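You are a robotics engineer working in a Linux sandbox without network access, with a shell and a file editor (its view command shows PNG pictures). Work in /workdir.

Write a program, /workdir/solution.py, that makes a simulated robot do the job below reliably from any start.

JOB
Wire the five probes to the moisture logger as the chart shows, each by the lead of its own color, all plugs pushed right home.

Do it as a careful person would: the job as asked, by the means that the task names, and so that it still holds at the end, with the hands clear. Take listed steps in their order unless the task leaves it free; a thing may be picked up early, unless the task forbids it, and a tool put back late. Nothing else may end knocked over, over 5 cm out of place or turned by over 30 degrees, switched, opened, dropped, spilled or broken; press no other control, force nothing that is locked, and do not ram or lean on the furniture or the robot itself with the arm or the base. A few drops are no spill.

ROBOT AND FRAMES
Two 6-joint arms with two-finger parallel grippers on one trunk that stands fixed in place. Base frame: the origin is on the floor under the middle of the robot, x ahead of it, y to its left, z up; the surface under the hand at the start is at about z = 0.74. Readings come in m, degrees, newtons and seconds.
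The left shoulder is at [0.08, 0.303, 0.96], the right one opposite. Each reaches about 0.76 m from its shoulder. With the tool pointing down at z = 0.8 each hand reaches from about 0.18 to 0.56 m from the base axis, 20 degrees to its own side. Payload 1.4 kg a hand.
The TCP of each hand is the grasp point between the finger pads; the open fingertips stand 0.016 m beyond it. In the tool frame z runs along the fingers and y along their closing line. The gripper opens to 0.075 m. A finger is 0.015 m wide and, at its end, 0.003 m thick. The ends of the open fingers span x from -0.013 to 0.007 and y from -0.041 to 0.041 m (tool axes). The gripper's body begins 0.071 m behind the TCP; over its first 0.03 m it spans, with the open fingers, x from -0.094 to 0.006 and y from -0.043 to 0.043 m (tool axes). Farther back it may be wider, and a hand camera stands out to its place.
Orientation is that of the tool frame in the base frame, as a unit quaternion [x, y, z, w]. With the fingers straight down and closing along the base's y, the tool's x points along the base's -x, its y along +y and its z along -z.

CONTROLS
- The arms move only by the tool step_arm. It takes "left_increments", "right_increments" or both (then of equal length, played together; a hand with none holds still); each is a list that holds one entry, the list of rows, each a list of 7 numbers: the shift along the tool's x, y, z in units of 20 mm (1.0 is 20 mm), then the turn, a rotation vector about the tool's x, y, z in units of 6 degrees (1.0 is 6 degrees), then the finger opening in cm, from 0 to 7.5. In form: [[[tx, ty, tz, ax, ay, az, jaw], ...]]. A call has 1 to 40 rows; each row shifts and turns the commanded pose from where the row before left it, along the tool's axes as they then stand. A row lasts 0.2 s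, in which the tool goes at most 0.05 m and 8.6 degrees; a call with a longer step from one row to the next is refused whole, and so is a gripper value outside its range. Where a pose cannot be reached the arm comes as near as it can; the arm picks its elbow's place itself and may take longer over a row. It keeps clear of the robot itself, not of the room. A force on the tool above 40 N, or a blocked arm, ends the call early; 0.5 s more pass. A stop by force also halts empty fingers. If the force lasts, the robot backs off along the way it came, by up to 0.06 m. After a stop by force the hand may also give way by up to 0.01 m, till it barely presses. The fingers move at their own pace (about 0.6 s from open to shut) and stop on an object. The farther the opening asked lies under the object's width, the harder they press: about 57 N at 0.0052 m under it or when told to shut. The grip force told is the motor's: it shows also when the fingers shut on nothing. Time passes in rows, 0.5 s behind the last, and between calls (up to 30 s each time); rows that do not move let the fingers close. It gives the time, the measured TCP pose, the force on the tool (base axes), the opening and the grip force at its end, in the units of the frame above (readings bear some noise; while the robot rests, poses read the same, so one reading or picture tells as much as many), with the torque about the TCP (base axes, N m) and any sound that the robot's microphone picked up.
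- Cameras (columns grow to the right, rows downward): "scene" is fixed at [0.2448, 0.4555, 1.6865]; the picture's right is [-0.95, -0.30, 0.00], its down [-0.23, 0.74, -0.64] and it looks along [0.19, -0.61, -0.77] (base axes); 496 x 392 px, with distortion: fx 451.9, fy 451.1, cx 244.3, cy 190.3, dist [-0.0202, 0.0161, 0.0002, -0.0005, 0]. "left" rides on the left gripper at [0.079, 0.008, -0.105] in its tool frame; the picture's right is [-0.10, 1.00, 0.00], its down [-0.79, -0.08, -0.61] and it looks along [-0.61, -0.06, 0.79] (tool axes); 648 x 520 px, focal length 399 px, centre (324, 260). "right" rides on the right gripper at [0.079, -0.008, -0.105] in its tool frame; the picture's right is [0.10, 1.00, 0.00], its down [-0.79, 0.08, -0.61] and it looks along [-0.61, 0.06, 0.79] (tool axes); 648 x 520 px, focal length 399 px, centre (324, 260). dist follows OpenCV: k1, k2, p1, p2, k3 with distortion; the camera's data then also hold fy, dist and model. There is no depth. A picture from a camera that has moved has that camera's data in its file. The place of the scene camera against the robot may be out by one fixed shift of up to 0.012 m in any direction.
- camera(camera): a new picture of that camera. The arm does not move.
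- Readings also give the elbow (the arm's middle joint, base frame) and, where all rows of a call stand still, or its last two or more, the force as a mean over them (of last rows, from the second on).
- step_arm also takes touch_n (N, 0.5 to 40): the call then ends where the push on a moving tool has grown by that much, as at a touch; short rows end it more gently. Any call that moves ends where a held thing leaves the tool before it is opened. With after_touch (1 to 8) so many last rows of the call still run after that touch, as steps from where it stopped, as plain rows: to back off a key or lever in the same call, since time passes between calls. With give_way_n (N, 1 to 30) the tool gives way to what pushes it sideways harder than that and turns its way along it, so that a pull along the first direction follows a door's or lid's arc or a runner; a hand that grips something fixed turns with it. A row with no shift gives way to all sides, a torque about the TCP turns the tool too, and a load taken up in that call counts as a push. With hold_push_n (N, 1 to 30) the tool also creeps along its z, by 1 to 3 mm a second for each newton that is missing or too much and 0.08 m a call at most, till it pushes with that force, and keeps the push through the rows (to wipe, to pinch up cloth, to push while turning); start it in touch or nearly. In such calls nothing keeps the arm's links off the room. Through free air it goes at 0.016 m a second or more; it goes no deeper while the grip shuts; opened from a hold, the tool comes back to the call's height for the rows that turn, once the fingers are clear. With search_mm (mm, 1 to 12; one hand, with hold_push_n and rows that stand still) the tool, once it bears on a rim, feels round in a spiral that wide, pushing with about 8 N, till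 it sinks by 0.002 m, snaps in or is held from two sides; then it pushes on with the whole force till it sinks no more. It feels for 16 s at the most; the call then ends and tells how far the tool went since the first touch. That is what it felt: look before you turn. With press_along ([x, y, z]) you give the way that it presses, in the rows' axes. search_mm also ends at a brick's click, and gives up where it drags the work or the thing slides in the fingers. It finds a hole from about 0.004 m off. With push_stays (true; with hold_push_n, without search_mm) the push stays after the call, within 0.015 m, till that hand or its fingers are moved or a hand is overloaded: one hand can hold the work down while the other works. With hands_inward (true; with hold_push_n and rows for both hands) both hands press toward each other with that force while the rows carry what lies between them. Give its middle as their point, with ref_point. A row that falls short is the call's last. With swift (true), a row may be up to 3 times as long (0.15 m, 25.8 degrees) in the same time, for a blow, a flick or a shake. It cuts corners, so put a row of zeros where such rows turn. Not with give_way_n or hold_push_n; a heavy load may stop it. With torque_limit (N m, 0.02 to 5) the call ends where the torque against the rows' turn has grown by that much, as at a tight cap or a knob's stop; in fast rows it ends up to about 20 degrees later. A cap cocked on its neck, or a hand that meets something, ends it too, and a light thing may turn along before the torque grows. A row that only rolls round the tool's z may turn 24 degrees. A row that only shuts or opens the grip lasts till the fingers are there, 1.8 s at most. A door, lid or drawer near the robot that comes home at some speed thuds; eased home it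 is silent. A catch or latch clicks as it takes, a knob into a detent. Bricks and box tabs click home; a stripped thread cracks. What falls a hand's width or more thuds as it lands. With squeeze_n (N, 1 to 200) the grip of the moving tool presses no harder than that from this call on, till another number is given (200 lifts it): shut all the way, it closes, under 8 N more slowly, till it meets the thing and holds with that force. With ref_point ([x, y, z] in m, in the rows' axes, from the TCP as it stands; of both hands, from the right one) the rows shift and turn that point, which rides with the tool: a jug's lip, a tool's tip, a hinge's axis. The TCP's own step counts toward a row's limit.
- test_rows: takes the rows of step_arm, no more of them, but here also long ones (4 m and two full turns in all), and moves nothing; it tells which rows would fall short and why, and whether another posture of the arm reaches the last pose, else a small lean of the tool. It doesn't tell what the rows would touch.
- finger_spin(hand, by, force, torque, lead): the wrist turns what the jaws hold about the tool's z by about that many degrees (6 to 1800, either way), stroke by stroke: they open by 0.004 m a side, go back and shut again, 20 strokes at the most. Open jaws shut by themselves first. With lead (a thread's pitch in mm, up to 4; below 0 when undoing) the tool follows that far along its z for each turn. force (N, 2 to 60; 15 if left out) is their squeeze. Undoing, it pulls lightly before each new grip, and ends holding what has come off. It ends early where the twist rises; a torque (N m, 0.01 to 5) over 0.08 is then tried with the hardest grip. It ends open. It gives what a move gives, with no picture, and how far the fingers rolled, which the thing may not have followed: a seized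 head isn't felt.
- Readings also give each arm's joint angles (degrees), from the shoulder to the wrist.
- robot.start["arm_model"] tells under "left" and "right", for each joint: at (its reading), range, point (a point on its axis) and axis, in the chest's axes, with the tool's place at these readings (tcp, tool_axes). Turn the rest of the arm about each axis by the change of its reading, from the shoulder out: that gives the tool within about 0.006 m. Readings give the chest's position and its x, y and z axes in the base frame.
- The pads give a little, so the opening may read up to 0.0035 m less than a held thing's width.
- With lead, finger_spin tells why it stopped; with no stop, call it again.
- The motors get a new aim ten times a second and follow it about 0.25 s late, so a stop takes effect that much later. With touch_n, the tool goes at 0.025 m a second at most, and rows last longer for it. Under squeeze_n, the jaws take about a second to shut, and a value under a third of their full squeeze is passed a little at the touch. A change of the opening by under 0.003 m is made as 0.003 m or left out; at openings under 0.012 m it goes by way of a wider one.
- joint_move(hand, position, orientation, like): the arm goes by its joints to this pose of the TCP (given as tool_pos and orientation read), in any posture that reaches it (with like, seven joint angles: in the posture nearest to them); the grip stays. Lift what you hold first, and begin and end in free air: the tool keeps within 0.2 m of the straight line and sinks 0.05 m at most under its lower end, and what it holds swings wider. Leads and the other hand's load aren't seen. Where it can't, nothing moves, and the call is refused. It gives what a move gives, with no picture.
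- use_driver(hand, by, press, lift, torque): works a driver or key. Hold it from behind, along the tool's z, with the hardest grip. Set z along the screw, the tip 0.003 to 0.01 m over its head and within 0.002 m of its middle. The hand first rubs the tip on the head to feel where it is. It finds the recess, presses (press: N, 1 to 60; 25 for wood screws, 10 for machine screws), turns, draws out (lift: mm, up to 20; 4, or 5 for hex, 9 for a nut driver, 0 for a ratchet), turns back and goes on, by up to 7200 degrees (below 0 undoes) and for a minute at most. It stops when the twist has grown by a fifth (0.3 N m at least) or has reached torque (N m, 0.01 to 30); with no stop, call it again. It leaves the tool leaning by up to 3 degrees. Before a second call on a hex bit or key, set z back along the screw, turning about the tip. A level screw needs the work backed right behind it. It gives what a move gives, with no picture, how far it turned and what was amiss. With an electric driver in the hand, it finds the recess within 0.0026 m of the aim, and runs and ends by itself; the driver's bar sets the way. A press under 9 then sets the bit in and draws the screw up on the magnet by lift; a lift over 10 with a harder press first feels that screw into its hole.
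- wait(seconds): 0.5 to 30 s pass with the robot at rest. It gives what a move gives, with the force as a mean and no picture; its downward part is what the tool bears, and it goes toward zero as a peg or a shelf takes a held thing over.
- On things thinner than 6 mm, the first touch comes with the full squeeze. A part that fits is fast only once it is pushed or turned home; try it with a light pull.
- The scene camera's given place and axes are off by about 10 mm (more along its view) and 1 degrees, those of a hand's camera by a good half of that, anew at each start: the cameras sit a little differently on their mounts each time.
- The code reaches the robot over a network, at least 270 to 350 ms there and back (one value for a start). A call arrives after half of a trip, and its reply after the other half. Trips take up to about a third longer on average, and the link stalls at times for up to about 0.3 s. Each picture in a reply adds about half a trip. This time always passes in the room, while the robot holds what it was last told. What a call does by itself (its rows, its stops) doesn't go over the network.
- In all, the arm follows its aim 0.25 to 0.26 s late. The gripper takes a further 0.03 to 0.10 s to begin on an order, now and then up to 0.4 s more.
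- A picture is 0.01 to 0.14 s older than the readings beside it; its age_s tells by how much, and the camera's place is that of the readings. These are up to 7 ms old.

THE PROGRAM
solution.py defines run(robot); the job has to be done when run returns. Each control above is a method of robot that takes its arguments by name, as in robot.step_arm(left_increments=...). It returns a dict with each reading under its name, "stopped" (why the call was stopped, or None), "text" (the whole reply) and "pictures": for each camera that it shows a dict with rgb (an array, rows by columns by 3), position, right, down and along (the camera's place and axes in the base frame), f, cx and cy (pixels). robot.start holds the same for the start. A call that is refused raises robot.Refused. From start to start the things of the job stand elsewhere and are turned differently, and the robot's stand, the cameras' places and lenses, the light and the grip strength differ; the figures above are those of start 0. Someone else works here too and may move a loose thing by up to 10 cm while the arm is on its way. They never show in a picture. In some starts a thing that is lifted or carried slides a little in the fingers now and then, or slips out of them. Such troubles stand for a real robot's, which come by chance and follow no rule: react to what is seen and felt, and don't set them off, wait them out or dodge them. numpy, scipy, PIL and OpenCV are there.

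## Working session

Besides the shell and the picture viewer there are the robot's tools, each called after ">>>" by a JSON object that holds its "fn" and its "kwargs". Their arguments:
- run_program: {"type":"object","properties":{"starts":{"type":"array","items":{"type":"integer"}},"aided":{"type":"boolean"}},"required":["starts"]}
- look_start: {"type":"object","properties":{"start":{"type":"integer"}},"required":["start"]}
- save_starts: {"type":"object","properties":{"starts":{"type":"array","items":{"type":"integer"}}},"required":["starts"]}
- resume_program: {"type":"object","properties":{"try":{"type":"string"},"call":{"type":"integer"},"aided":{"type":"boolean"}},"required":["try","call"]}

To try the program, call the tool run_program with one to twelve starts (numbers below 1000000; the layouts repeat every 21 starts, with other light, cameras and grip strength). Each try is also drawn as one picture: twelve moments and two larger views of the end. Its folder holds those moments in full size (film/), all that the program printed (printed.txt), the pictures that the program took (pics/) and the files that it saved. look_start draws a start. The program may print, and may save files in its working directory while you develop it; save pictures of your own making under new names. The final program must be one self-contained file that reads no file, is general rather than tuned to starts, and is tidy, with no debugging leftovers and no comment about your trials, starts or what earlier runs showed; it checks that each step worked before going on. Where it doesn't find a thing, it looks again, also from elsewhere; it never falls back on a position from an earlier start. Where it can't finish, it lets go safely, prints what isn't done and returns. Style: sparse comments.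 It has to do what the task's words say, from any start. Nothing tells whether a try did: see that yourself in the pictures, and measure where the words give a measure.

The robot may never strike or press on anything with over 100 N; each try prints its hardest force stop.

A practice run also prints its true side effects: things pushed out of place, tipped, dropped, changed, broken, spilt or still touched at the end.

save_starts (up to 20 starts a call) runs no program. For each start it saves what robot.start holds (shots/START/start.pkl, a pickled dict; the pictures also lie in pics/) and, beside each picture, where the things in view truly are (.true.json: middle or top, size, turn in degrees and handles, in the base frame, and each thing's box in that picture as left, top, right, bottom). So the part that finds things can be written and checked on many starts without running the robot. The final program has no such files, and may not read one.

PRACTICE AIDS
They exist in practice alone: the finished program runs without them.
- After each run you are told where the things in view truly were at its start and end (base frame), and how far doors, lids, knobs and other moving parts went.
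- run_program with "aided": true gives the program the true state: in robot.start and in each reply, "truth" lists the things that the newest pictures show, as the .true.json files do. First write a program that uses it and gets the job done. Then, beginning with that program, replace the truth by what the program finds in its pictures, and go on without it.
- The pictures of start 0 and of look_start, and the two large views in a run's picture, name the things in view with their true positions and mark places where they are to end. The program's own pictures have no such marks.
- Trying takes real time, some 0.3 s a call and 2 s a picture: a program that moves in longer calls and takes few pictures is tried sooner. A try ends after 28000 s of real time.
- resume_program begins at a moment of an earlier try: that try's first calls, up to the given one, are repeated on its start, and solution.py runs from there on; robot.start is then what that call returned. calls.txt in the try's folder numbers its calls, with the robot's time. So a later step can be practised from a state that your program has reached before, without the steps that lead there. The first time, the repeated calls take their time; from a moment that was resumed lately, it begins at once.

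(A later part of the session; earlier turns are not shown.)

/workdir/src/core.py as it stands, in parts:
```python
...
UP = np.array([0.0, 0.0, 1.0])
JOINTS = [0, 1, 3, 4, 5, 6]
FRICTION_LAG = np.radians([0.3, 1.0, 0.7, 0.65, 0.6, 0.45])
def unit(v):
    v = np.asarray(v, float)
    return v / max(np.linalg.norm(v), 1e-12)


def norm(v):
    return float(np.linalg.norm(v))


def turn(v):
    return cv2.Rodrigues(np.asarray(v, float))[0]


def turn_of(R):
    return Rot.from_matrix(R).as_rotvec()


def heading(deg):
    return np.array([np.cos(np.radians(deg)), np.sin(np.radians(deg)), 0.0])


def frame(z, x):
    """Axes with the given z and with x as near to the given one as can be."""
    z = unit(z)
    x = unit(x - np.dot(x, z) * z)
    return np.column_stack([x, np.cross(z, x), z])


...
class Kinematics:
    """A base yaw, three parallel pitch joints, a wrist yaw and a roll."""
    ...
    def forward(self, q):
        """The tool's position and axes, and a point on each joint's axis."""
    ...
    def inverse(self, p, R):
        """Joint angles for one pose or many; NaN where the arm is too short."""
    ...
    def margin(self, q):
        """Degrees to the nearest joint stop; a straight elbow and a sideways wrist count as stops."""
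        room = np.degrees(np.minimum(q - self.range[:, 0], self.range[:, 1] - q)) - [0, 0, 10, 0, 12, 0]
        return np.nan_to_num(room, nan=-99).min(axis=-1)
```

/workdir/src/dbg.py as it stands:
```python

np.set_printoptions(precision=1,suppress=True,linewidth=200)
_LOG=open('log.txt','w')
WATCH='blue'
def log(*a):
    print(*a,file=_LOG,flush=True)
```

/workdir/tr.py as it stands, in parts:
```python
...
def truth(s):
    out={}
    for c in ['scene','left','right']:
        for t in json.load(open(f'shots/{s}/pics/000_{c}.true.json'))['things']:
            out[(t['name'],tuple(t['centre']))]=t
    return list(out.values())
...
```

```bash
cd /workdir && cat e3.py && cat hs.py && cat tr.py sh.py mont.py && cat m1.py
```

```text
def ray(pic,u,v):
    return unit(pic['along']+pic['right']*(u-pic['cx'])/pic['f']+pic['down']*(v-pic['cy'])/pic['f'])
def blue(pic,near,z=0.7465):
    h=cv2.cvtColor(pic['rgb'],cv2.COLOR_RGB2HSV)
    m=((h[...,0]>100)&(h[...,0]<125)&(h[...,1]>110)).astype(np.uint8)
    m=cv2.morphologyEx(m,cv2.MORPH_OPEN,cv2.getStructuringElement(2,(15,15)))
    n,lab,st,c=cv2.connectedComponentsWithStats(m)
    out=[]
    for i in range(1,n):
        d=ray(pic,*c[i]); out.append(pic['position']+d*(z-pic['position'][2])/d[2])
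    log('blobs',[1000*o for o in out])
    return min(out,key=lambda o:norm(o-near))
def run(robot):
    R_=Arm(robot,'right'); L_=Arm(robot,'left')
    P=np.array([0.351,-0.447,0.7465]); d=heading(99)
    Rg=frame(-UP,d)
    R_.jaw=3.2
    q,e=R_.kin.inverse(P+[0,0,0.09],Rg,R_.q); R_.swing(q)
    P=blue(R_.look()['pictures']['right'],P)
    R_.move(P+[0,0,0.04],Rg,0.001)
    P=blue(R_.look()['pictures']['right'],P)
    R_.move(P+[0,0,0.025],Rg,0.001)
    R_.look()
    R_.play(R_.line(R_.aim[0]-[0,0,0.04],R_.aim[1],0.004),touch_n=4)
    R_.look()
    R_.grip(0); R_.look()
    R_.move(R_.p+[0,0,0.08],Rg); R_.look(); R_.look('scene')
    R_.move([0.35,-0.4,0.95],Rg); R_.look(); R_.look('scene')
    R_.move([0.35,-0.2,1.0],Rg); R_.look(); R_.look('scene')
    R1=frame([0.7,0.7,0],UP)
    q,e=R_.kin.inverse(np.array([0.4,-0.1,1.1]),R1,R_.q); log(np.degrees(q),e); R_.swing(q); R_.look(); R_.look('scene')
    q,e=R_.kin.inverse(np.array([0.4,-0.1,1.25]),R1,R_.q); log(np.degrees(q),e); R_.swing(q); R_.look(); R_.look('scene')
exec(open('src/core.py').read())
import pickle,itertools,time
np.set_printoptions(precision=0,suppress=True,linewidth=200)
st=pickle.load(open('shots/0/start.pkl','rb'))
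K={s:Kinematics(st,s) for s in ('left','right')}
rng=np.random.default_rng(0)
for s,k in K.items():
    q=rng.uniform([-1,-.5,.3,-1.4,.4,-2],[1,1.4,2.6,1.4,2.7,2],(200,6))
    f=[k.forward(x) for x in q]
    q2=k.inverse(np.array([x[0] for x in f]),np.array([x[1] for x in f]))
    print(s,np.nanpercentile(np.abs(np.degrees(q2-q)).max(1),[50,80,100])*100,k.wrist*1000,np.abs(k.links)*1000)
def hand(g):
    P=[]
    for z in np.linspace(0.016,-0.056,13):
        x0=np.interp(-z,[-0.016,0.03,0.052],[-0.004,-0.042,-0.094]); th=np.interp(-z,[-0.016,0,0.056],[0.003,0.006,0.024])
        for x in np.linspace(x0,0.007,3+int((0.007-x0)/0.008)):
            t=0.003+(th-0.003)*(x-x0)/(0.007-x0)
            for sg in (1,-1):
                P+= [(x,sg*g/2,z),(x,sg*(g/2+t),z)]
    for x in np.linspace(-0.094,0.006,6):
        for y in np.linspace(-0.045,0.045,6):
            for z in(-0.062,-0.08): P.append((x,y,z))
    for a in np.linspace(0,6.28,10):
        for z in np.linspace(-0.09,-0.22,8): P.append((-0.044+0.03*np.cos(a),0.03*np.sin(a),z))
    for x in np.linspace(-0.02,0.07,6): P.append((x,0,-0.112))
    for d in itertools.product((-.013,.013),repeat=3): P.append(np.array([0.085,0,-0.112])+d)
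    return np.array(P)
from scipy.spatial import cKDTree
HA=hand(0.02);HB=hand(0.018);T=cKDTree(HA)
def rel(al,b,phi,var):
    u=np.array([np.sin(al),0,np.cos(al)])
    side=turn(u*phi)@np.array([0,1.,0])
    zB=side*np.sin(b)-u*np.cos(b)
    xB=var*(-u*np.sin(b)-side*np.cos(b))
    RB=frame(zB,xB)
    return np.array([0,0,0.008])+0.028*u-RB@np.array([0.001,0,0.008]),RB
N=6000
RA0=Rot.random(N,random_state=1).as_matrix()
for P in ([0.42,-0.12,0.95],[0.42,0.0,0.93]):
  P=np.array(P); res=[]
  RA=RA0[K['right'].margin(K['right'].inverse(P,RA0))>15]
  print(P*100,len(RA))
  for var in (1,-1):
   for b in (0,20,40,55,70,90):
    if var==-1 and b>60: continue
    for phi in range(0,360,30):
      als=np.radians([95,55,15])
      rl=[rel(al,np.radians(b),np.radians(phi),var) for al in als]
      cl=[T.query(HB@R.T+p)[0] for p,R in rl]
      far=np.linalg.norm(HB,axis=1)>0.04
      if min(c[far].min() for c in cl)<0.018: continue
      for f in (0,0.5,1):
        m=np.full(len(RA),99.); low=np.full(len(RA),9.)
        for al,(p,R) in zip(als,rl):
            A=RA@turn([0,f*(als[0]-al),0]); B=A@R; pb=P+A@p
            m=np.minimum(m,K['right'].margin(K['right'].inverse(P,A))); m=np.minimum(m,K['left'].margin(K['left'].inverse(pb,B)))
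            low=np.minimum(low,(pb[:,2,None]+B[:,2]@HB.T).min(1)); low=np.minimum(low,(P[2]+A[:,2]@HA.T).min(1))
        m[low<0.85]=-99
        i=m.argmax(); res.append((round(m[i]),var,b,phi,f,RA[i][:,2]*100,RA[i][:,0]*100,(RA[i]@rl[0][1])[:,2]*100,round(low[i],2)))
  res.sort(key=lambda r:-r[0])
  for var in (1,-1):
    for f in (0,0.5,1):
      for r in [r for r in res if r[1]==var and r[4]==f][:3]: print(*r)
import json,pickle,numpy as np
def truth(s):
    out={}
    for c in ['scene','left','right']:
        for t in json.load(open(f'shots/{s}/pics/000_{c}.true.json'))['things']:
            out[(t['name'],tuple(t['centre']))]=t
    return list(out.values())
if __name__=='__main__':
  for s in range(23):
    d=pickle.load(open(f'shots/{s}/start.pkl','rb'))
    T=truth(s)
    print(s,'L',d['left_tool_pos'],'R',d['right_tool_pos'],'chest',d['chest position'],'cam',d['pictures']['scene']['position'])
    for t in T:
        if 'logger' in t['name']: print('   logger',t['centre'],t['yaw'])
    for c in ['blue','green','yellow','white','red']:
        print('   ',c,[t['centre'] for t in T if t['name']==c+' probe plug'],[t['centre'] for t in T if t['name']==c+' probe lead'])
    print('   ',set(t['name'] for t in T if 'probe plug' not in t['name'] and 'lead' not in t['name']))
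import sys,glob
from mont import *
# usage: sh.py rundir cam cols scale [first last] 
d,cam,cols,scale=sys.argv[1],sys.argv[2],int(sys.argv[3]),float(sys.argv[4])
f=sorted(glob.glob(f'{d}/pics/*_{cam}.png'),key=lambda s:int(s.split('/')[-1].split('_')[0]))
num=lambda s:int(s.split('/')[-1].split('_')[0])
if len(sys.argv)>6: f=[x for x in f if int(sys.argv[5])<=num(x)<=int(sys.argv[6])]
else: f=f[1:]
out=sys.argv[7] if len(sys.argv)>7 else 'v/'+('a' if cam!='scene' else 'b')+'.png'
mont(f,out,cols,scale,[x.split('/')[-1][:-4] for x in f]); print(len(f))
import sys,cv2,numpy as np
def mont(files,out,cols,scale=1.0,labels=None):
    ims=[cv2.imread(f) if isinstance(f,str) else f for f in files]
    ims=[cv2.resize(i,None,fx=scale,fy=scale,interpolation=cv2.INTER_CUBIC if scale>1 else cv2.INTER_AREA) for i in ims]
    h=max(i.shape[0] for i in ims);w=max(i.shape[1] for i in ims)
    rows=(len(ims)+cols-1)//cols
    M=np.zeros((rows*h,cols*w,3),np.uint8)
    for k,i in enumerate(ims):
        M[k//cols*h:k//cols*h+i.shape[0],k%cols*w:k%cols*w+i.shape[1]]=i
        if labels is not None: cv2.putText(M,str(labels[k]),(k%cols*w+3,k//cols*h+16),0,0.55,(255,0,255),2)
    cv2.imwrite(out,M)
exec(open('src/core.py').read())
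np.set_printoptions(precision=2,suppress=True,linewidth=200)
im=cv2.imread('runs/004_start0/pics/002_right.png'); g=cv2.cvtColor(im,cv2.COLOR_BGR2GRAY)
f=398.7
ports=np.array([(587,198),(493,180),(395,162),(294,142),(187,121)])/1.2
cs=[];el=[]
for p in ports:
    m=(g>90).astype(np.uint8); n,l,st,c=cv2.connectedComponentsWithStats(m); k=l[int(p[1])+10,int(p[0])]
    cn=max(cv2.findContours((l==k).astype(np.uint8),0,1)[0],key=len)[:,0]; el.append(cn)
corn=np.array([(694,102),(607,272),(129,186)])/1.2
def back(x,uv):
    R=turn(x[:3]); d=np.c_[(uv-[324,260])/f,np.ones(len(uv))]@R.T; return (x[3:6]+d*(-x[5]/d[:,2:]))[:,:2]
def res(x):
    r=[(back(x,corn)-[[-.0425,.12],[.0425,.12],[.0425,-.12]]).ravel()*5]
    for i,c in enumerate(el): r.append(np.linalg.norm(back(x,c)-[x[6],(2-i)*x[7]],axis=1)-x[8])
    return np.concatenate(r)*1000
import json
c=json.load(open('runs/004_start0/pics/002_right.json')); R=np.c_[c['right'],c['down'],c['along']]
s=least_squares(res,np.r_[turn_of(R),-0.066,-0.012,0.2,0.012,0.04,0.01]); print(s.x[3:]*1000,np.abs(s.fun).mean(),np.degrees(turn_of(turn(s.x[:3])@R.T)))
im=cv2.imread('runs/004_start0/pics/019_right.png')
from mont import mont
mont([im[110:160,30:190],im[210:255,60:220]],'v/a.png',1,8)
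```

View /workdir/start0/pics/000_scene.png

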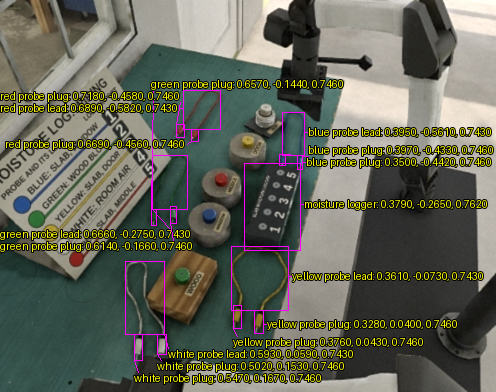

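```bash
cd /workdir && python3 sh.py runs/006_start21 right 3 0.8 1 9 && ls runs/004_start0/pics | grep png | head -50 && cat runs/006_start21/log.txt | cut -c1-220
```

```text
1
000_left.png
000_right.png
000_scene.png
002_right.png
004_right.png
008_right.png
012_right.png
014_right.png
017_right.png
019_right.png
020_scene.png
right t 4.0 p [ 349.5 -445.7  836. ] lag [-1.3  0.8 -7.1] F [0.2 0.4 2.4] open 0.0324 []
pic  [('blue probe plug', [0.35, -0.442, 0.746], 90), ('blue probe plug', [0.397, -0.433, 0.746], 90)]
blobs [array([ 353.9, -457. ,  746.5]), array([ 405.1, -451.1,  746.5])]
right t 6.3 p [ 351.2 -453.7  784.2] lag [-1.8 -0.5 -5.1] F [0.2 1.  2.1] open 0.0324 []
   off [-2.7  3.3 -2.3] [ 0.1  0.   0.7 -0.2 -0.1  0.4]
right t 7.5 p [ 349.7 -454.9  784.4] lag [ 0.5 -5.  -1.6] F [-3.4  3.2  0.9] open 0.0324 []
   off [-4.2  2.1 -2.1] [-0.   0.1  0.6  0.1  0.1 -0.3]
right t 8.8 p [ 355.1 -457.6  786.9] lag [ 9.4 -7.6  8. ] F [-1.1  2.3 -1.1] open 0.0324 []
   off [ 1.2 -0.6  0.4] [-0.  -0.  -0.1 -0.1 -0.1 -0.1]
right t 10.1 p [ 351.3 -455.9  785.3] lag [-2.3 -2.3  4.1] F [ 4.2 -2.1 -0.9] open 0.0324 []
   off [-2.6  1.1 -1.2] [-0.1 -0.1  0.5 -0.1  0.1  0.2]
right t 11.4 p [ 351.6 -453.4  784.8] lag [ 2.6 -0.5 -0.5] F [-5.5  2.5  1. ] open 0.0324 []
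pic  [('blue probe plug', [0.35, -0.442, 0.746], 90), ('blue probe plug', [0.397, -0.433, 0.746], 90)]
blobs [array([ 353. , -453.9,  746.5]), array([ 405.3, -448.3,  746.5])]
right t 13.4 p [ 351.1 -453.2  770.6] lag [-2.6  2.5 -7.1] F [-0.5 -0.8  3.1] open 0.0324 []
   off [-1.9  0.7 -0.9] [-0.  -0.   0.4 -0.1  0.1  0.2]
right t 14.7 p [ 350.8 -452.1  770.4] lag [ 2.3  2.  -2.3] F [-4.7  2.5  2. ] open 0.0324 []
   off [-2.2  1.8 -1.1] [ 0.  -0.   0.5 -0.1 -0.   0.1]
right t 15.9 p [ 353.9 -453.3  772.1] lag [ 1.6  1.6 -2.9] F [-4.7  2.4  1.3] open 0.0324 []
   off [0.9 0.6 0.6] [ 0.1  0.1 -0.3  0.3 -0.1  0. ]
right t 17.2 p [ 353.7 -455.   772.2] lag [-1.9 -2.   1.7] F [ 4.  -2.1 -0.5] open 0.0324 []
   off [ 0.7 -1.1  0.7] [-0.1 -0.  -0.2  0.1  0.  -0. ]
right t 18.5 p [ 351.8 -452.4  770.5] lag [ 0.5 -1.4  2.6] F [ 4.5 -3.7 -2.1] open 0.0324 []
pic  [('blue probe plug', [0.35, -0.442, 0.746], 90), ('blue probe plug', [0.397, -0.433, 0.746], 90)]
right t 21.8 p [ 356.6 -456.   757.4] lag [ -4.3   2.2 -24.3] F [0.1 0.1 1.2] open 0.0324 ["stopped in row 9 (right hand): the force on the tool changed by as much as was asked; the commanded pose now lies on the row's l
pic  [('blue probe plug', [0.35, -0.442, 0.746], 90), ('blue probe plug', [0.397, -0.433, 0.746], 90)]
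right t 23.8 p [ 356.9 -456.1  757.4] lag [-4.6  2.3 -0.1] F [-0.  -0.2  0.4] open 0.0116 []
pic  [('blue probe plug', [0.353, -0.441, 0.747], 90), ('blue probe plug', [0.397, -0.433, 0.746], 90)]
right t 26.3 p [ 362.1 -458.2  836.8] lag [-2.8 -0.2  8.5] F [-0.1 -0.4 -2.7] open 0.0116 []
pic  [('blue probe plug', [0.357, -0.444, 0.826], 90), ('blue probe plug', [0.4, -0.433, 0.746], 90)]
pic  [('blue probe plug', [0.358, -0.444, 0.826], 90), ('blue probe plug', [0.4, -0.433, 0.746], 90)]
right t 29.7 p [ 350.3 -402.   949.4] lag [0.4 1.7 8.3] F [-0.8 -1.1 -2.9] open 0.0116 []
pic  [('blue probe plug', [0.344, -0.39, 0.938], 90), ('blue probe plug', [0.406, -0.419, 0.747], 90)]
pic  [('blue probe plug', [0.344, -0.39, 0.938], 90), ('blue probe plug', [0.406, -0.419, 0.747], 90)]
right t 33.5 p [ 348.6 -202.   992.2] lag [1.6 5.4 6.4] F [-4.1 -1.3 -3.7] open 0.0116 []
pic  [('blue probe plug', [0.342, -0.197, 0.981], 89), ('blue probe plug', [0.407, -0.407, 0.747], 90)]
pic  [('blue probe plug', [0.342, -0.197, 0.981], 89), ('blue probe plug', [0.407, -0.407, 0.747], 90)]
[ 16.3  -3.5 157.1 -65.9  60.7 118. ] 0.22546556366448833
right t 39.4 p [ 383.1  -89.9 1056.9] lag [-11.    4.2   6.2] F [ 5.5  0.  -2.2] open 0.0116 []
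pic  [('blue probe plug', [0.399, -0.075, 1.041], 112), ('blue probe plug', [0.309, -0.338, 0.75], 69)]
pic  [('blue probe plug', [0.399, -0.075, 1.041], 112), ('blue probe plug', [0.309, -0.338, 0.75], 69)]
[ 16.8 -22.6 130.1 -17.4  61.7 118. ] 0.2214759335817189
right t 43.6 p [ 382.8  -87.9 1207.1] lag [-2.5  3.  10.2] F [ 0.2 -1.8 -4.2] open 0.0116 []
pic  [('blue probe plug', [0.396, -0.073, 1.191], 112), ('blue probe plug', [0.45, -0.153, 0.769], 5)]
pic  [('blue probe plug', [0.396, -0.073, 1.192], 112), ('blue probe plug', [0.449, -0.144, 0.768], 3)]
```

View /workdir/v/a.png

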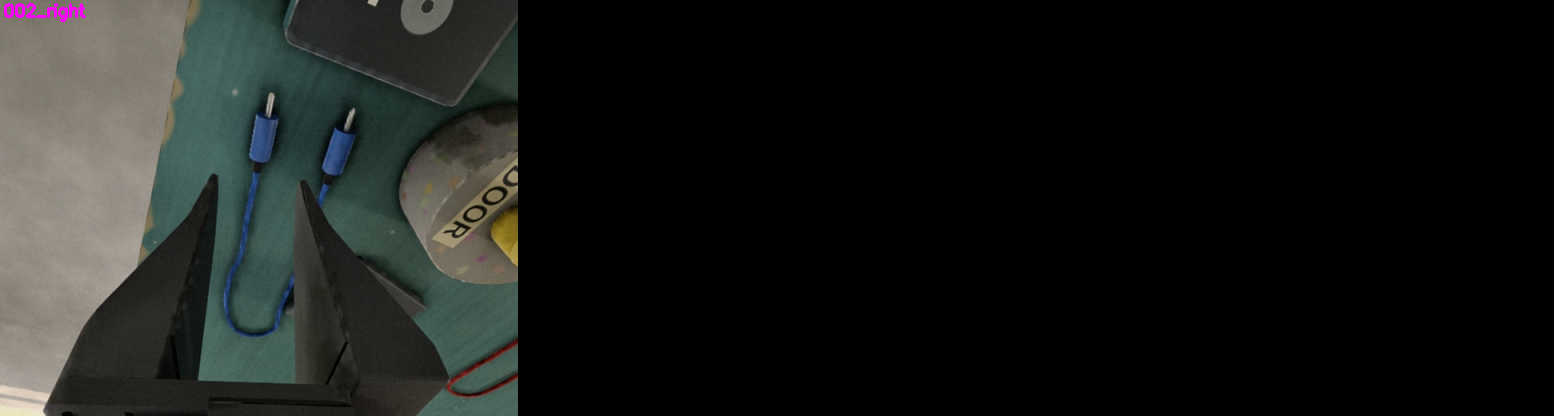

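```bash
cd /workdir && python3 sh.py runs/006_start21 right 3 0.8 10 32 && python3 sh.py runs/004_start0 right 3 0.8 1 19 v/b.png
```

```text
7
7
```

View /workdir/v/a.png

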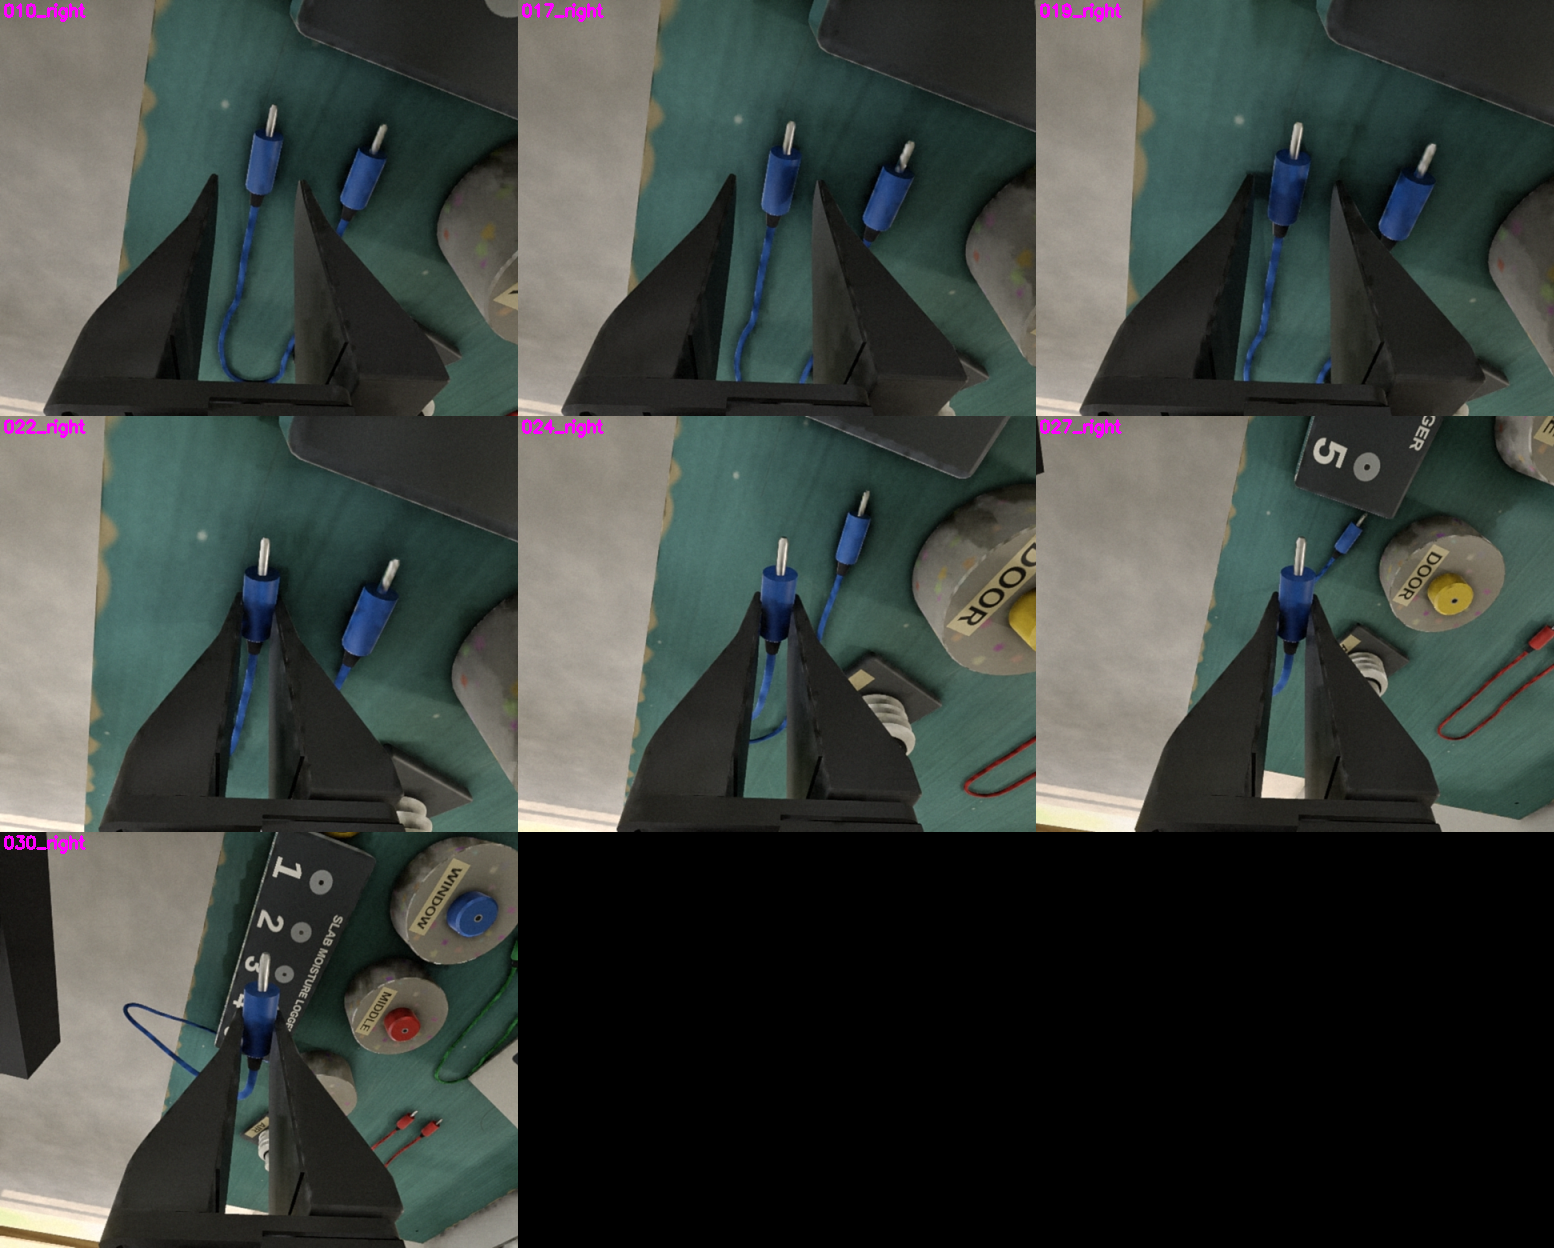

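View /workdir/v/b.png

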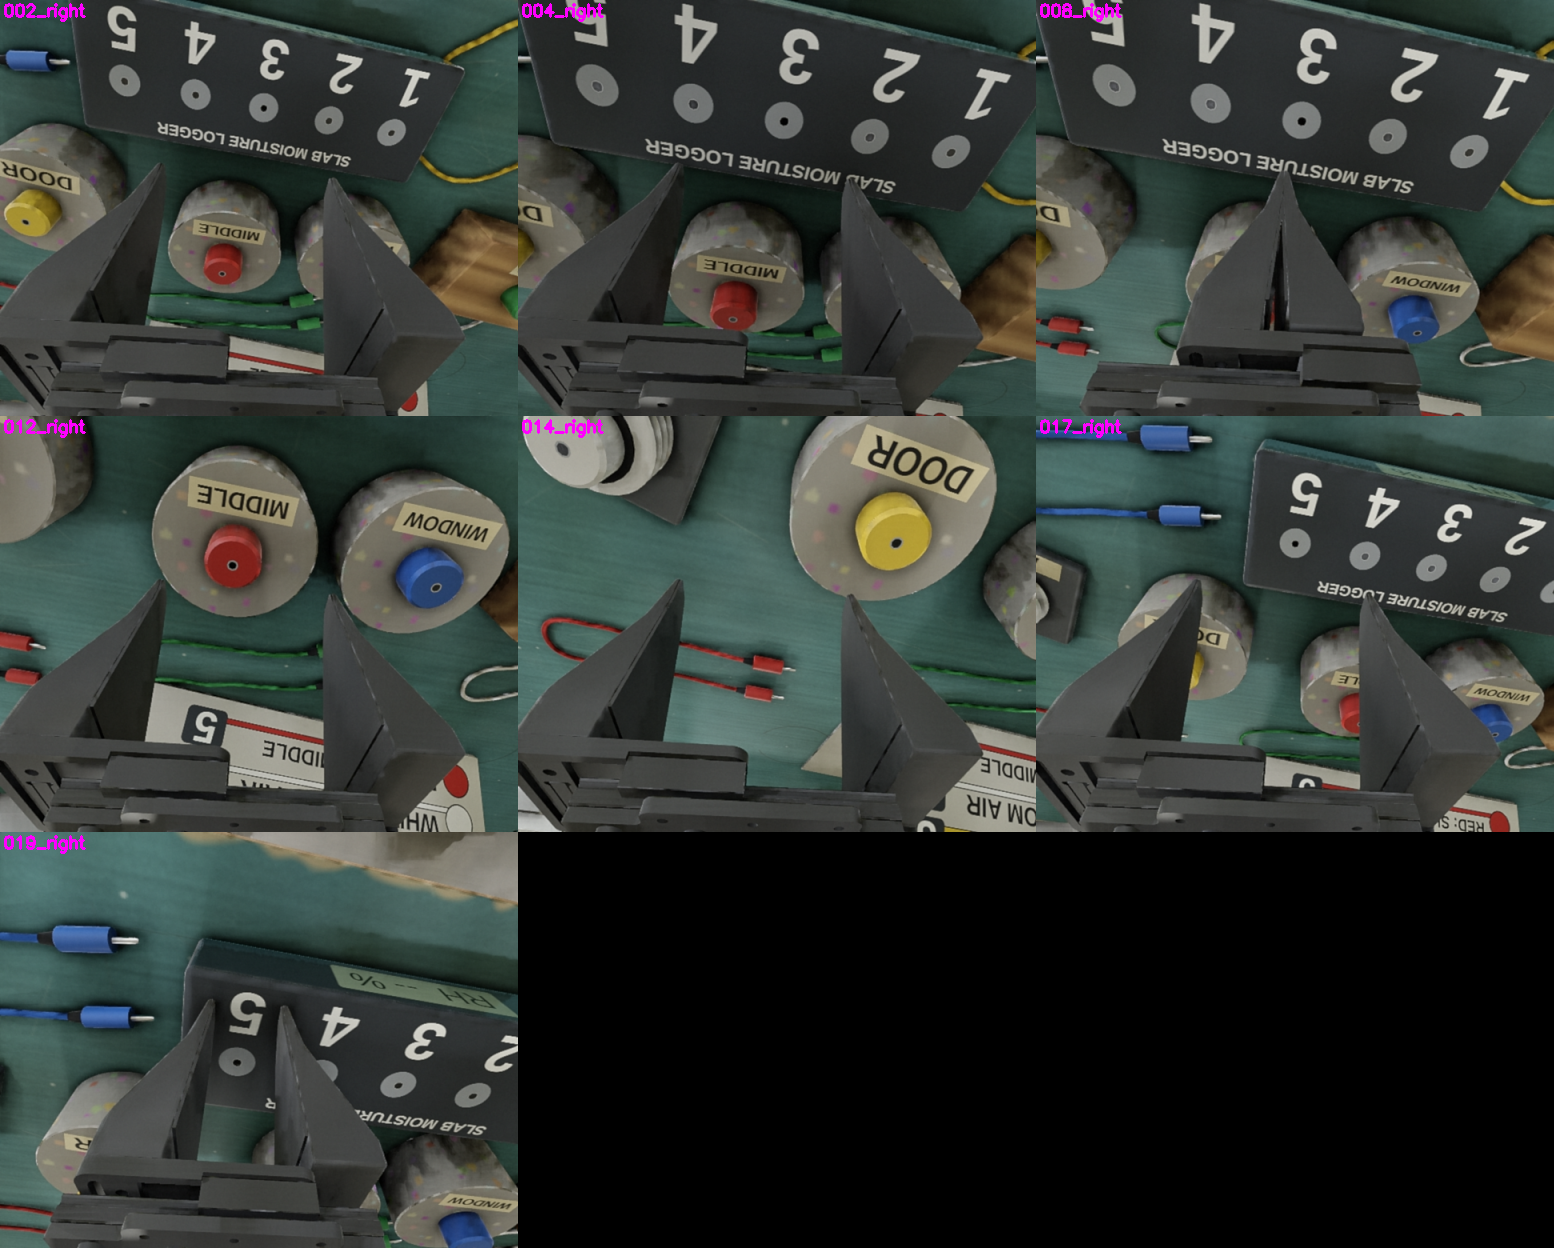

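```bash
cd /workdir && cat > src/motion0.py <<'EOF'


class Arm:
    def __init__(self, robot, side):
        self.robot, self.side = robot, side
        self.kin = Kinematics(robot.start, side)
        self.read(robot.start)
        self.aim = (self.p, self.R)
        self.jaw = 7.5

    def read(self, reply):
        s = self.side
        self.p = np.array(reply[s + "_tool_pos"])
        self.R = Rot.from_quat(reply[s + "_orientation"]).as_matrix()
        self.q = self.kin.inverse(self.p, self.R)
        if np.isnan(self.q).any():
            self.q = np.radians(reply[s + "_joint angles"])[JOINTS]
        self.opening = reply[s + "_opening"]
        self.force = np.array(reply.get(s + "_mean force", reply[s + "_ft_force"]))
        self.reply = reply

    def line(self, p, R, step=0.03, angle=6.0, start=None):
        p0, R0 = start or self.aim
        rv = turn_of(R0.T @ R)
        n = int(np.ceil(max(norm(p - p0) / step, np.degrees(norm(rv)) / angle, 1)))
        return [(p0 + (p - p0) * k / n, R0 @ turn(rv * k / n)) for k in range(1, n + 1)]

    def rows(self, poses):
        rows, (p0, R0) = [], self.aim
        for p, R in poses:
            rows.append([float(v) for v in (*(R0.T @ (p - p0) / 0.02), *(np.degrees(turn_of(R0.T @ R)) / 6), self.jaw)])
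            p0, R0 = p, R
        return rows

    def play(self, poses, rest=0, **options):
        poses = list(poses) or [self.aim]
        poses += poses[-1:] * rest
        for k in range(0, len(poses), 40):
            part = poses[k:k + 40]
            reply = self.robot.step_arm(**{self.side + "_increments": [self.rows(part)]}, **options)
            self.read(reply)
            extra=[l for l in reply['text'].split('\n') if not any(w in l[:24] for w in ('t:','_tool_pos','_orientation','_ft_','_opening','_finger','_joint','_elbow','chest','_mean','joints allow'))]
            log(self.side,'t',reply['t'],'p',1000*self.p,'lag',1000*(part[-1][0]-self.p),'F',self.force,'open',self.opening,reply[self.side+'_finger_force'],extra)
            if reply["stopped"] or "out of reach" in reply["text"]:
                track = [self.aim] + part
                fine=[(a[0]+(b[0]-a[0])*u,a[1]) for a,b in zip(track,track[1:]) for u in np.linspace(0,1,21)]
                self.aim = min(fine, key=lambda a: norm(a[0]-self.p))
                return False
            self.aim = part[-1]
        return True

    def leading(self, q, q_from):
        now = self.kin.inverse(*self.aim)
        moving = np.abs(q - self.q) > np.radians(0.06)
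        return self.kin.forward(np.where(moving, q + np.sign(q - q_from) * FRICTION_LAG, now))[:2]

    def move(self, p, R, step=0.03, rest=2):
        p=np.array(p,float)
        path=[(self.p,self.R)]+self.line(p, R, 0.02, 5, (self.p, self.R))
        q=self.kin.inverse(p,R)
        if self.kin.margin(q)<0: log('UNREACHABLE',p,np.degrees(q))
        self.play(self.line(*self.leading(q, self.kin.inverse(*path[-2])), step), rest)
        log('   off',1000*(self.p-p),np.degrees(self.q-q))

    def shake(self,p,R,n=8,hi=1.5,lo=0.6,rep=1):
        q=self.kin.inverse(np.array(p,float),R)
        path=self.line(p,R)
        for k,a in enumerate(np.linspace(hi,lo,n)):
            path+=[self.kin.forward(q+(-1)**k*a*FRICTION_LAG*[1,1,-1,1,1,1])[:2]]*rep
        self.play(path+[(p,R)],1)
        log('   shake off',1000*(self.p-p),np.round(np.degrees(self.q-q),2).tolist())

    def swing(self, p,R):
        q0 = self.kin.inverse(*self.aim)
        q=self.kin.inverse(np.array(p,float),R)
        if self.kin.margin(q)<0: log('UNREACHABLE',p,np.degrees(q))
        q = q + np.sign(q-self.q)*FRICTION_LAG
        path=[self.kin.forward(q0+(q-q0)*u)[:2] for u in np.linspace(0,1,21)]
        n=int(np.ceil(20*max(max(norm(a[0]-b[0])/0.035,np.degrees(norm(turn_of(a[1].T@b[1])))/7) for a,b in zip(path,path[1:]))))+1
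        self.play([self.kin.forward(q0+(q-q0)*k/n)[:2] for k in range(1,n+1)],3)

    def grip(self, jaw, **k):
        self.jaw = jaw
        self.play([self.aim],**k)

    def look(self, name=None):
        r=self.robot.camera(camera=name or self.side)
        log('pic',r['taken'] if 'taken' in r else '', [(t['name'][:6],t['centre'],t.get('tilt'),t.get('yaw')) for t in r.get('truth',[]) if WATCH in t['name'] and 'plug' in t['name'] or 'logger' in t['name']])
        return r
EOF
cat >> src/dbg.py <<'EOF'
def which_start(robot):
    import pickle
    for s in range(40):
        d=pickle.load(open(f'/workdir/shots/{s}/start.pkl','rb'))
        if np.allclose(d['pictures']['scene']['position'],robot.start['pictures']['scene']['position']) and d['left_tool_pos']==robot.start['left_tool_pos']: return s
def things(r,name): return [t for t in r['truth'] if name in t['name']]
def ray(pic,u,v):
    return unit(pic['along']+pic['right']*(u-pic['cx'])/pic['f']+pic['down']*(v-pic['cy'])/pic['f'])
EOF
python3 - <<'EOF'
from tr import truth
import numpy as np
for s in list(range(21))+[21,22,23]:
    T=truth(s)
    L=[t for t in T if 'logger' in t['name']]
    print(s,[(t['centre'][:2],t['yaw']) for t in L], ' '.join(c[0]+str([[int(1000*x) for x in t['centre'][:2]] for t in T if t['name']==c+' probe plug']).replace(' ','') for c in ['blue','green','yellow','white','red']))
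print(T[0]); print(L)
EOF
```

```text
0 [([0.379, -0.265], -89.0)] b[[350,-442],[397,-433]] g[[614,-166],[657,-144]] y[[328,40],[376,43]] w[[502,153],[547,167]] r[[669,-456],[718,-458]]
1 [] b[[366,-385],[413,-391]] g[[593,-154],[637,-135]] y[[350,221],[398,224]] w[[472,243],[520,240]] r[[594,-509]]
2 [([0.386, -0.266], -91.0)] b[[362,-528],[402,-500]] g[[606,-252],[652,-239]] y[[367,41],[409,17]] w[[595,24],[641,9]] r[[629,-461]]
3 [([0.378, -0.22], -89.0)] b[[341,-443],[380,-471]] g[[585,-222],[628,-200]] y[[435,215],[483,219]] w[[625,100],[666,126]] r[[645,-425],[689,-444]]
4 [([0.375, -0.22], -90.0)] b[[346,-423],[393,-432]] g[[601,-137],[648,-130]] y[[361,221],[409,225]] w[[600,119],[639,147]] r[[597,-436],[644,-447]]
5 [] b[[386,-487],[431,-472]] g[[653,-81],[698,-99]] y[[385,117],[431,127]] w[[722,85],[765,62]] r[[636,-486],[684,-486]]
6 [([0.426, -0.216], -89.0)] b[[390,-387],[435,-401]] g[[629,-105],[675,-89]] y[[391,181],[428,151]] w[[550,272],[588,243]] r[[635,-481],[683,-477]]
7 [([0.38, -0.231], -88.0)] b[[335,-465],[380,-482]] g[[650,-232],[698,-230]] y[[321,95],[367,82]] w[[488,190],[529,164]] r[[641,-392],[682,-418]]
8 [([0.378, -0.213], -95.0)] b[[346,-421],[391,-405]] g[[606,-218],[651,-200]] y[[359,156],[406,149]] w[[614,136],[655,160]] r[[610,-455],[657,-443]]
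9 [([0.378, -0.23], -88.0)] b[[339,-436],[385,-451]] g[[603,-196],[651,-193]] y[[322,47],[369,57]] w[[715,75],[762,68]] r[[582,-431],[630,-434]]
10 [([0.38, -0.26], -87.0)] b[[355,-481],[402,-471]] g[[605,-133],[646,-159]] y[[369,130],[415,117]] w[[609,201]] r[[651,-438],[699,-437]]
11 [([0.375, -0.22], -90.0)] b[[328,-404],[376,-406]] g[[661,-243],[707,-231]] y[[401,176],[445,195]] w[[649,95]] r[[641,-442],[689,-448]]
12 [([0.437, -0.208], -89.0)] b[[424,-442],[466,-419]] g[[665,-198],[709,-219]] y[[418,196],[457,224]] w[[619,258],[660,232]] r[[662,-390],[706,-410]]
13 [([0.375, -0.22], -90.0)] b[[321,-445],[368,-457]] g[[596,-132],[644,-132]] y[[430,182],[470,208]] w[[647,195],[694,183]] r[[564,-471],[608,-490]]
14 [([0.425, -0.22], -90.0)] b[[379,-449],[427,-453]] g[[657,-146],[700,-166]] y[[401,126],[449,122]] w[[589,241],[636,232]] r[[642,-481],[687,-497]]
15 [] b[[328,78],[369,54]] g[[598,381],[646,386]] y[[328,713],[374,702]] w[[588,641],[634,656]] r[[601,85],[649,90]]
16 [([0.379, -0.223], -94.0)] b[[357,-466],[400,-444]] g[[587,-214],[635,-215]] y[[320,58],[367,51]] w[[488,246],[535,255]] r[[614,-387],[661,-396]]
17 [([0.379, 0.293], -87.0)] b[[330,112],[377,123]] g[[610,400],[656,388]] y[[328,656],[375,647]] w[[523,758],[570,749]] r[[595,41],[642,30]]
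18 [([0.376, -0.226], -89.0)] b[[342,-393],[388,-407]] g[[609,-76],[655,-87]] y[[335,137],[381,125]] w[] r[[603,-451],[651,-456]]
19 [([0.381, -0.232], -88.0)] b[[343,-457],[385,-434]] g[[607,-89],[655,-85]] y[[345,105],[383,134]] w[[488,228],[529,253]] r[[639,-433],[687,-432]]
20 [([0.382, -0.218], -91.0)] b[[319,-425],[367,-430]] g[[610,-265],[656,-278]] y[[367,99],[413,84]] w[[534,235],[581,245]] r[[600,-483],[644,-502]]
21 [([0.379, -0.265], -89.0)] b[[350,-442],[397,-433]] g[[614,-166],[657,-144]] y[[328,40],[376,43]] w[[502,153],[547,167]] r[[669,-456],[718,-458]]
22 [] b[[366,-385],[413,-391]] g[[593,-154],[637,-135]] y[[350,221],[398,224]] w[[472,243],[520,240]] r[[549,-526],[594,-509]]
23 [([0.386, -0.266], -91.0)] b[[362,-528],[402,-500]] g[[606,-252],[652,-239]] y[[367,41],[409,17]] w[[595,24],[641,9]] r[[581,-459],[629,-461]]
{'name': 'blue probe lead', 'centre': [0.455, -0.617, 0.743], 'corners': [[0.415, -0.52, 0.746], [0.376, -0.548, 0.746], [0.493, -0.694, 0.742], [0.52, -0.676, 0.742]], 'top_z': 0.746, 'box': [0, 181, 63, 259]}
[{'name': 'moisture logger', 'centre': [0.386, -0.266, 0.762], 'size': [0.24, 0.085, 0.045], 'yaw': -91.0, 'tilt': 0, 'foot_top_z': [0.74, 0.785], 'box': [193, 171, 469, 296]}]
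```

```bash
cd /workdir && cat > e4.py <<'EOF'
def blue(pic,near,z=0.7465):
    h=cv2.cvtColor(pic['rgb'],cv2.COLOR_RGB2HSV)
    m=((h[...,0]>100)&(h[...,0]<125)&(h[...,1]>110)).astype(np.uint8)
    m=cv2.morphologyEx(m,cv2.MORPH_OPEN,cv2.getStructuringElement(2,(13,13)))
    n,lab,st,c=cv2.connectedComponentsWithStats(m)
    out=[]
    for i in range(1,n):
        v,u=np.nonzero(lab==i)
        d=pic['along']+np.outer(u-pic['cx'],pic['right'])/pic['f']+np.outer(v-pic['cy'],pic['down'])/pic['f']
        P=pic['position']+d*(z-pic['position'][2])/d[:,2:]
        ax=np.linalg.svd(P-P.mean(0),full_matrices=False)[2][0]
        out.append((P.mean(0),ax*np.sign(ax[1])))
    log('blobs',[(1000*o[0],o[1]*100) for o in out])
    return min(out,key=lambda o:norm(o[0]-near))
def lean(h,deg):
    a=np.radians(deg); return frame(-UP*np.cos(a)-h*np.sin(a),h)
def run(robot):
    import sys; sys.path.insert(0,'/workdir'); import json
    s=which_start(robot)
    T=[t for c in ['scene','left','right'] for t in json.load(open(f'/workdir/shots/{s}/pics/000_{c}.true.json'))['things']]
    sq,th0={0:(3,25),4:(2,0),8:(5,30),16:(2,30)}[s]
    lg=[t for t in T if 'logger' in t['name']][0]; C=np.array(lg['centre']); h=-heading(lg['yaw'])
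    P=np.array(min([t['centre'] for t in T if t['name']=='blue probe plug']))
    A=Arm(robot,'right'); d=heading(90)
    A.jaw=3.2
    A.swing(P+[0,0,0.09],frame(-UP,d))
    P,d=blue(A.look()['pictures']['right'],P)
    A.move(P+[0,0,0.04],frame(-UP,d))
    P,d=blue(A.look()['pictures']['right'],P)
    Rg=frame(-UP,d); G=P-0.005*d
    A.shake(G+[0,0,0.025],Rg)
    A.play(A.line(A.aim[0]-[0,0,0.04],A.aim[1],0.004),touch_n=4)
    A.grip(0,squeeze_n=20); A.look()
    R0=lean(h,th0); piv=np.array([0,0,0.0095]); L=0.034
    A.move(A.p+[0,0,0.04],Rg)
    W=C-0.12*h; W[2]=0.762
    u=R0[:,0]
    A.move(W-0.03*h-L*u-R0@piv,R0)
    r=A.look(); c=min([np.array(t['centre']) for t in things(r,'blue probe plug')],key=lambda c:norm(c-A.p))
    tip=c+0.026*u
    off=(A.p+A.R@piv+L*A.R[:,0])-tip; log('offset',off*1000)
    Wr=W+off
    A.shake(Wr-0.004*h-L*u-R0@piv,R0,6)
    A.grip(0,squeeze_n=sq); A.look()
    phis=np.linspace(th0,85,7)
    for k in range(0,7):
        ph=np.radians(phis[k]); R=lean(h,np.interp(k,[0,6],[th0,15]))
        p=Wr-h*(L*np.cos(ph)-0.012)+UP*L*(np.sin(np.radians(th0))+1.1*(np.sin(ph)-np.sin(np.radians(th0))))-R@piv
        A.play(A.line(p,R,0.004,3))
        A.look()
    A.move(A.p-0.02*h,A.aim[1]); A.grip(0,squeeze_n=200); A.look()
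    A.move(A.p+0.04*UP,A.aim[1]); A.look(); A.look('scene')
EOF
cat src/core.py src/dbg.py src/motion0.py e4.py > solution.py
```

```text
(no output)
```

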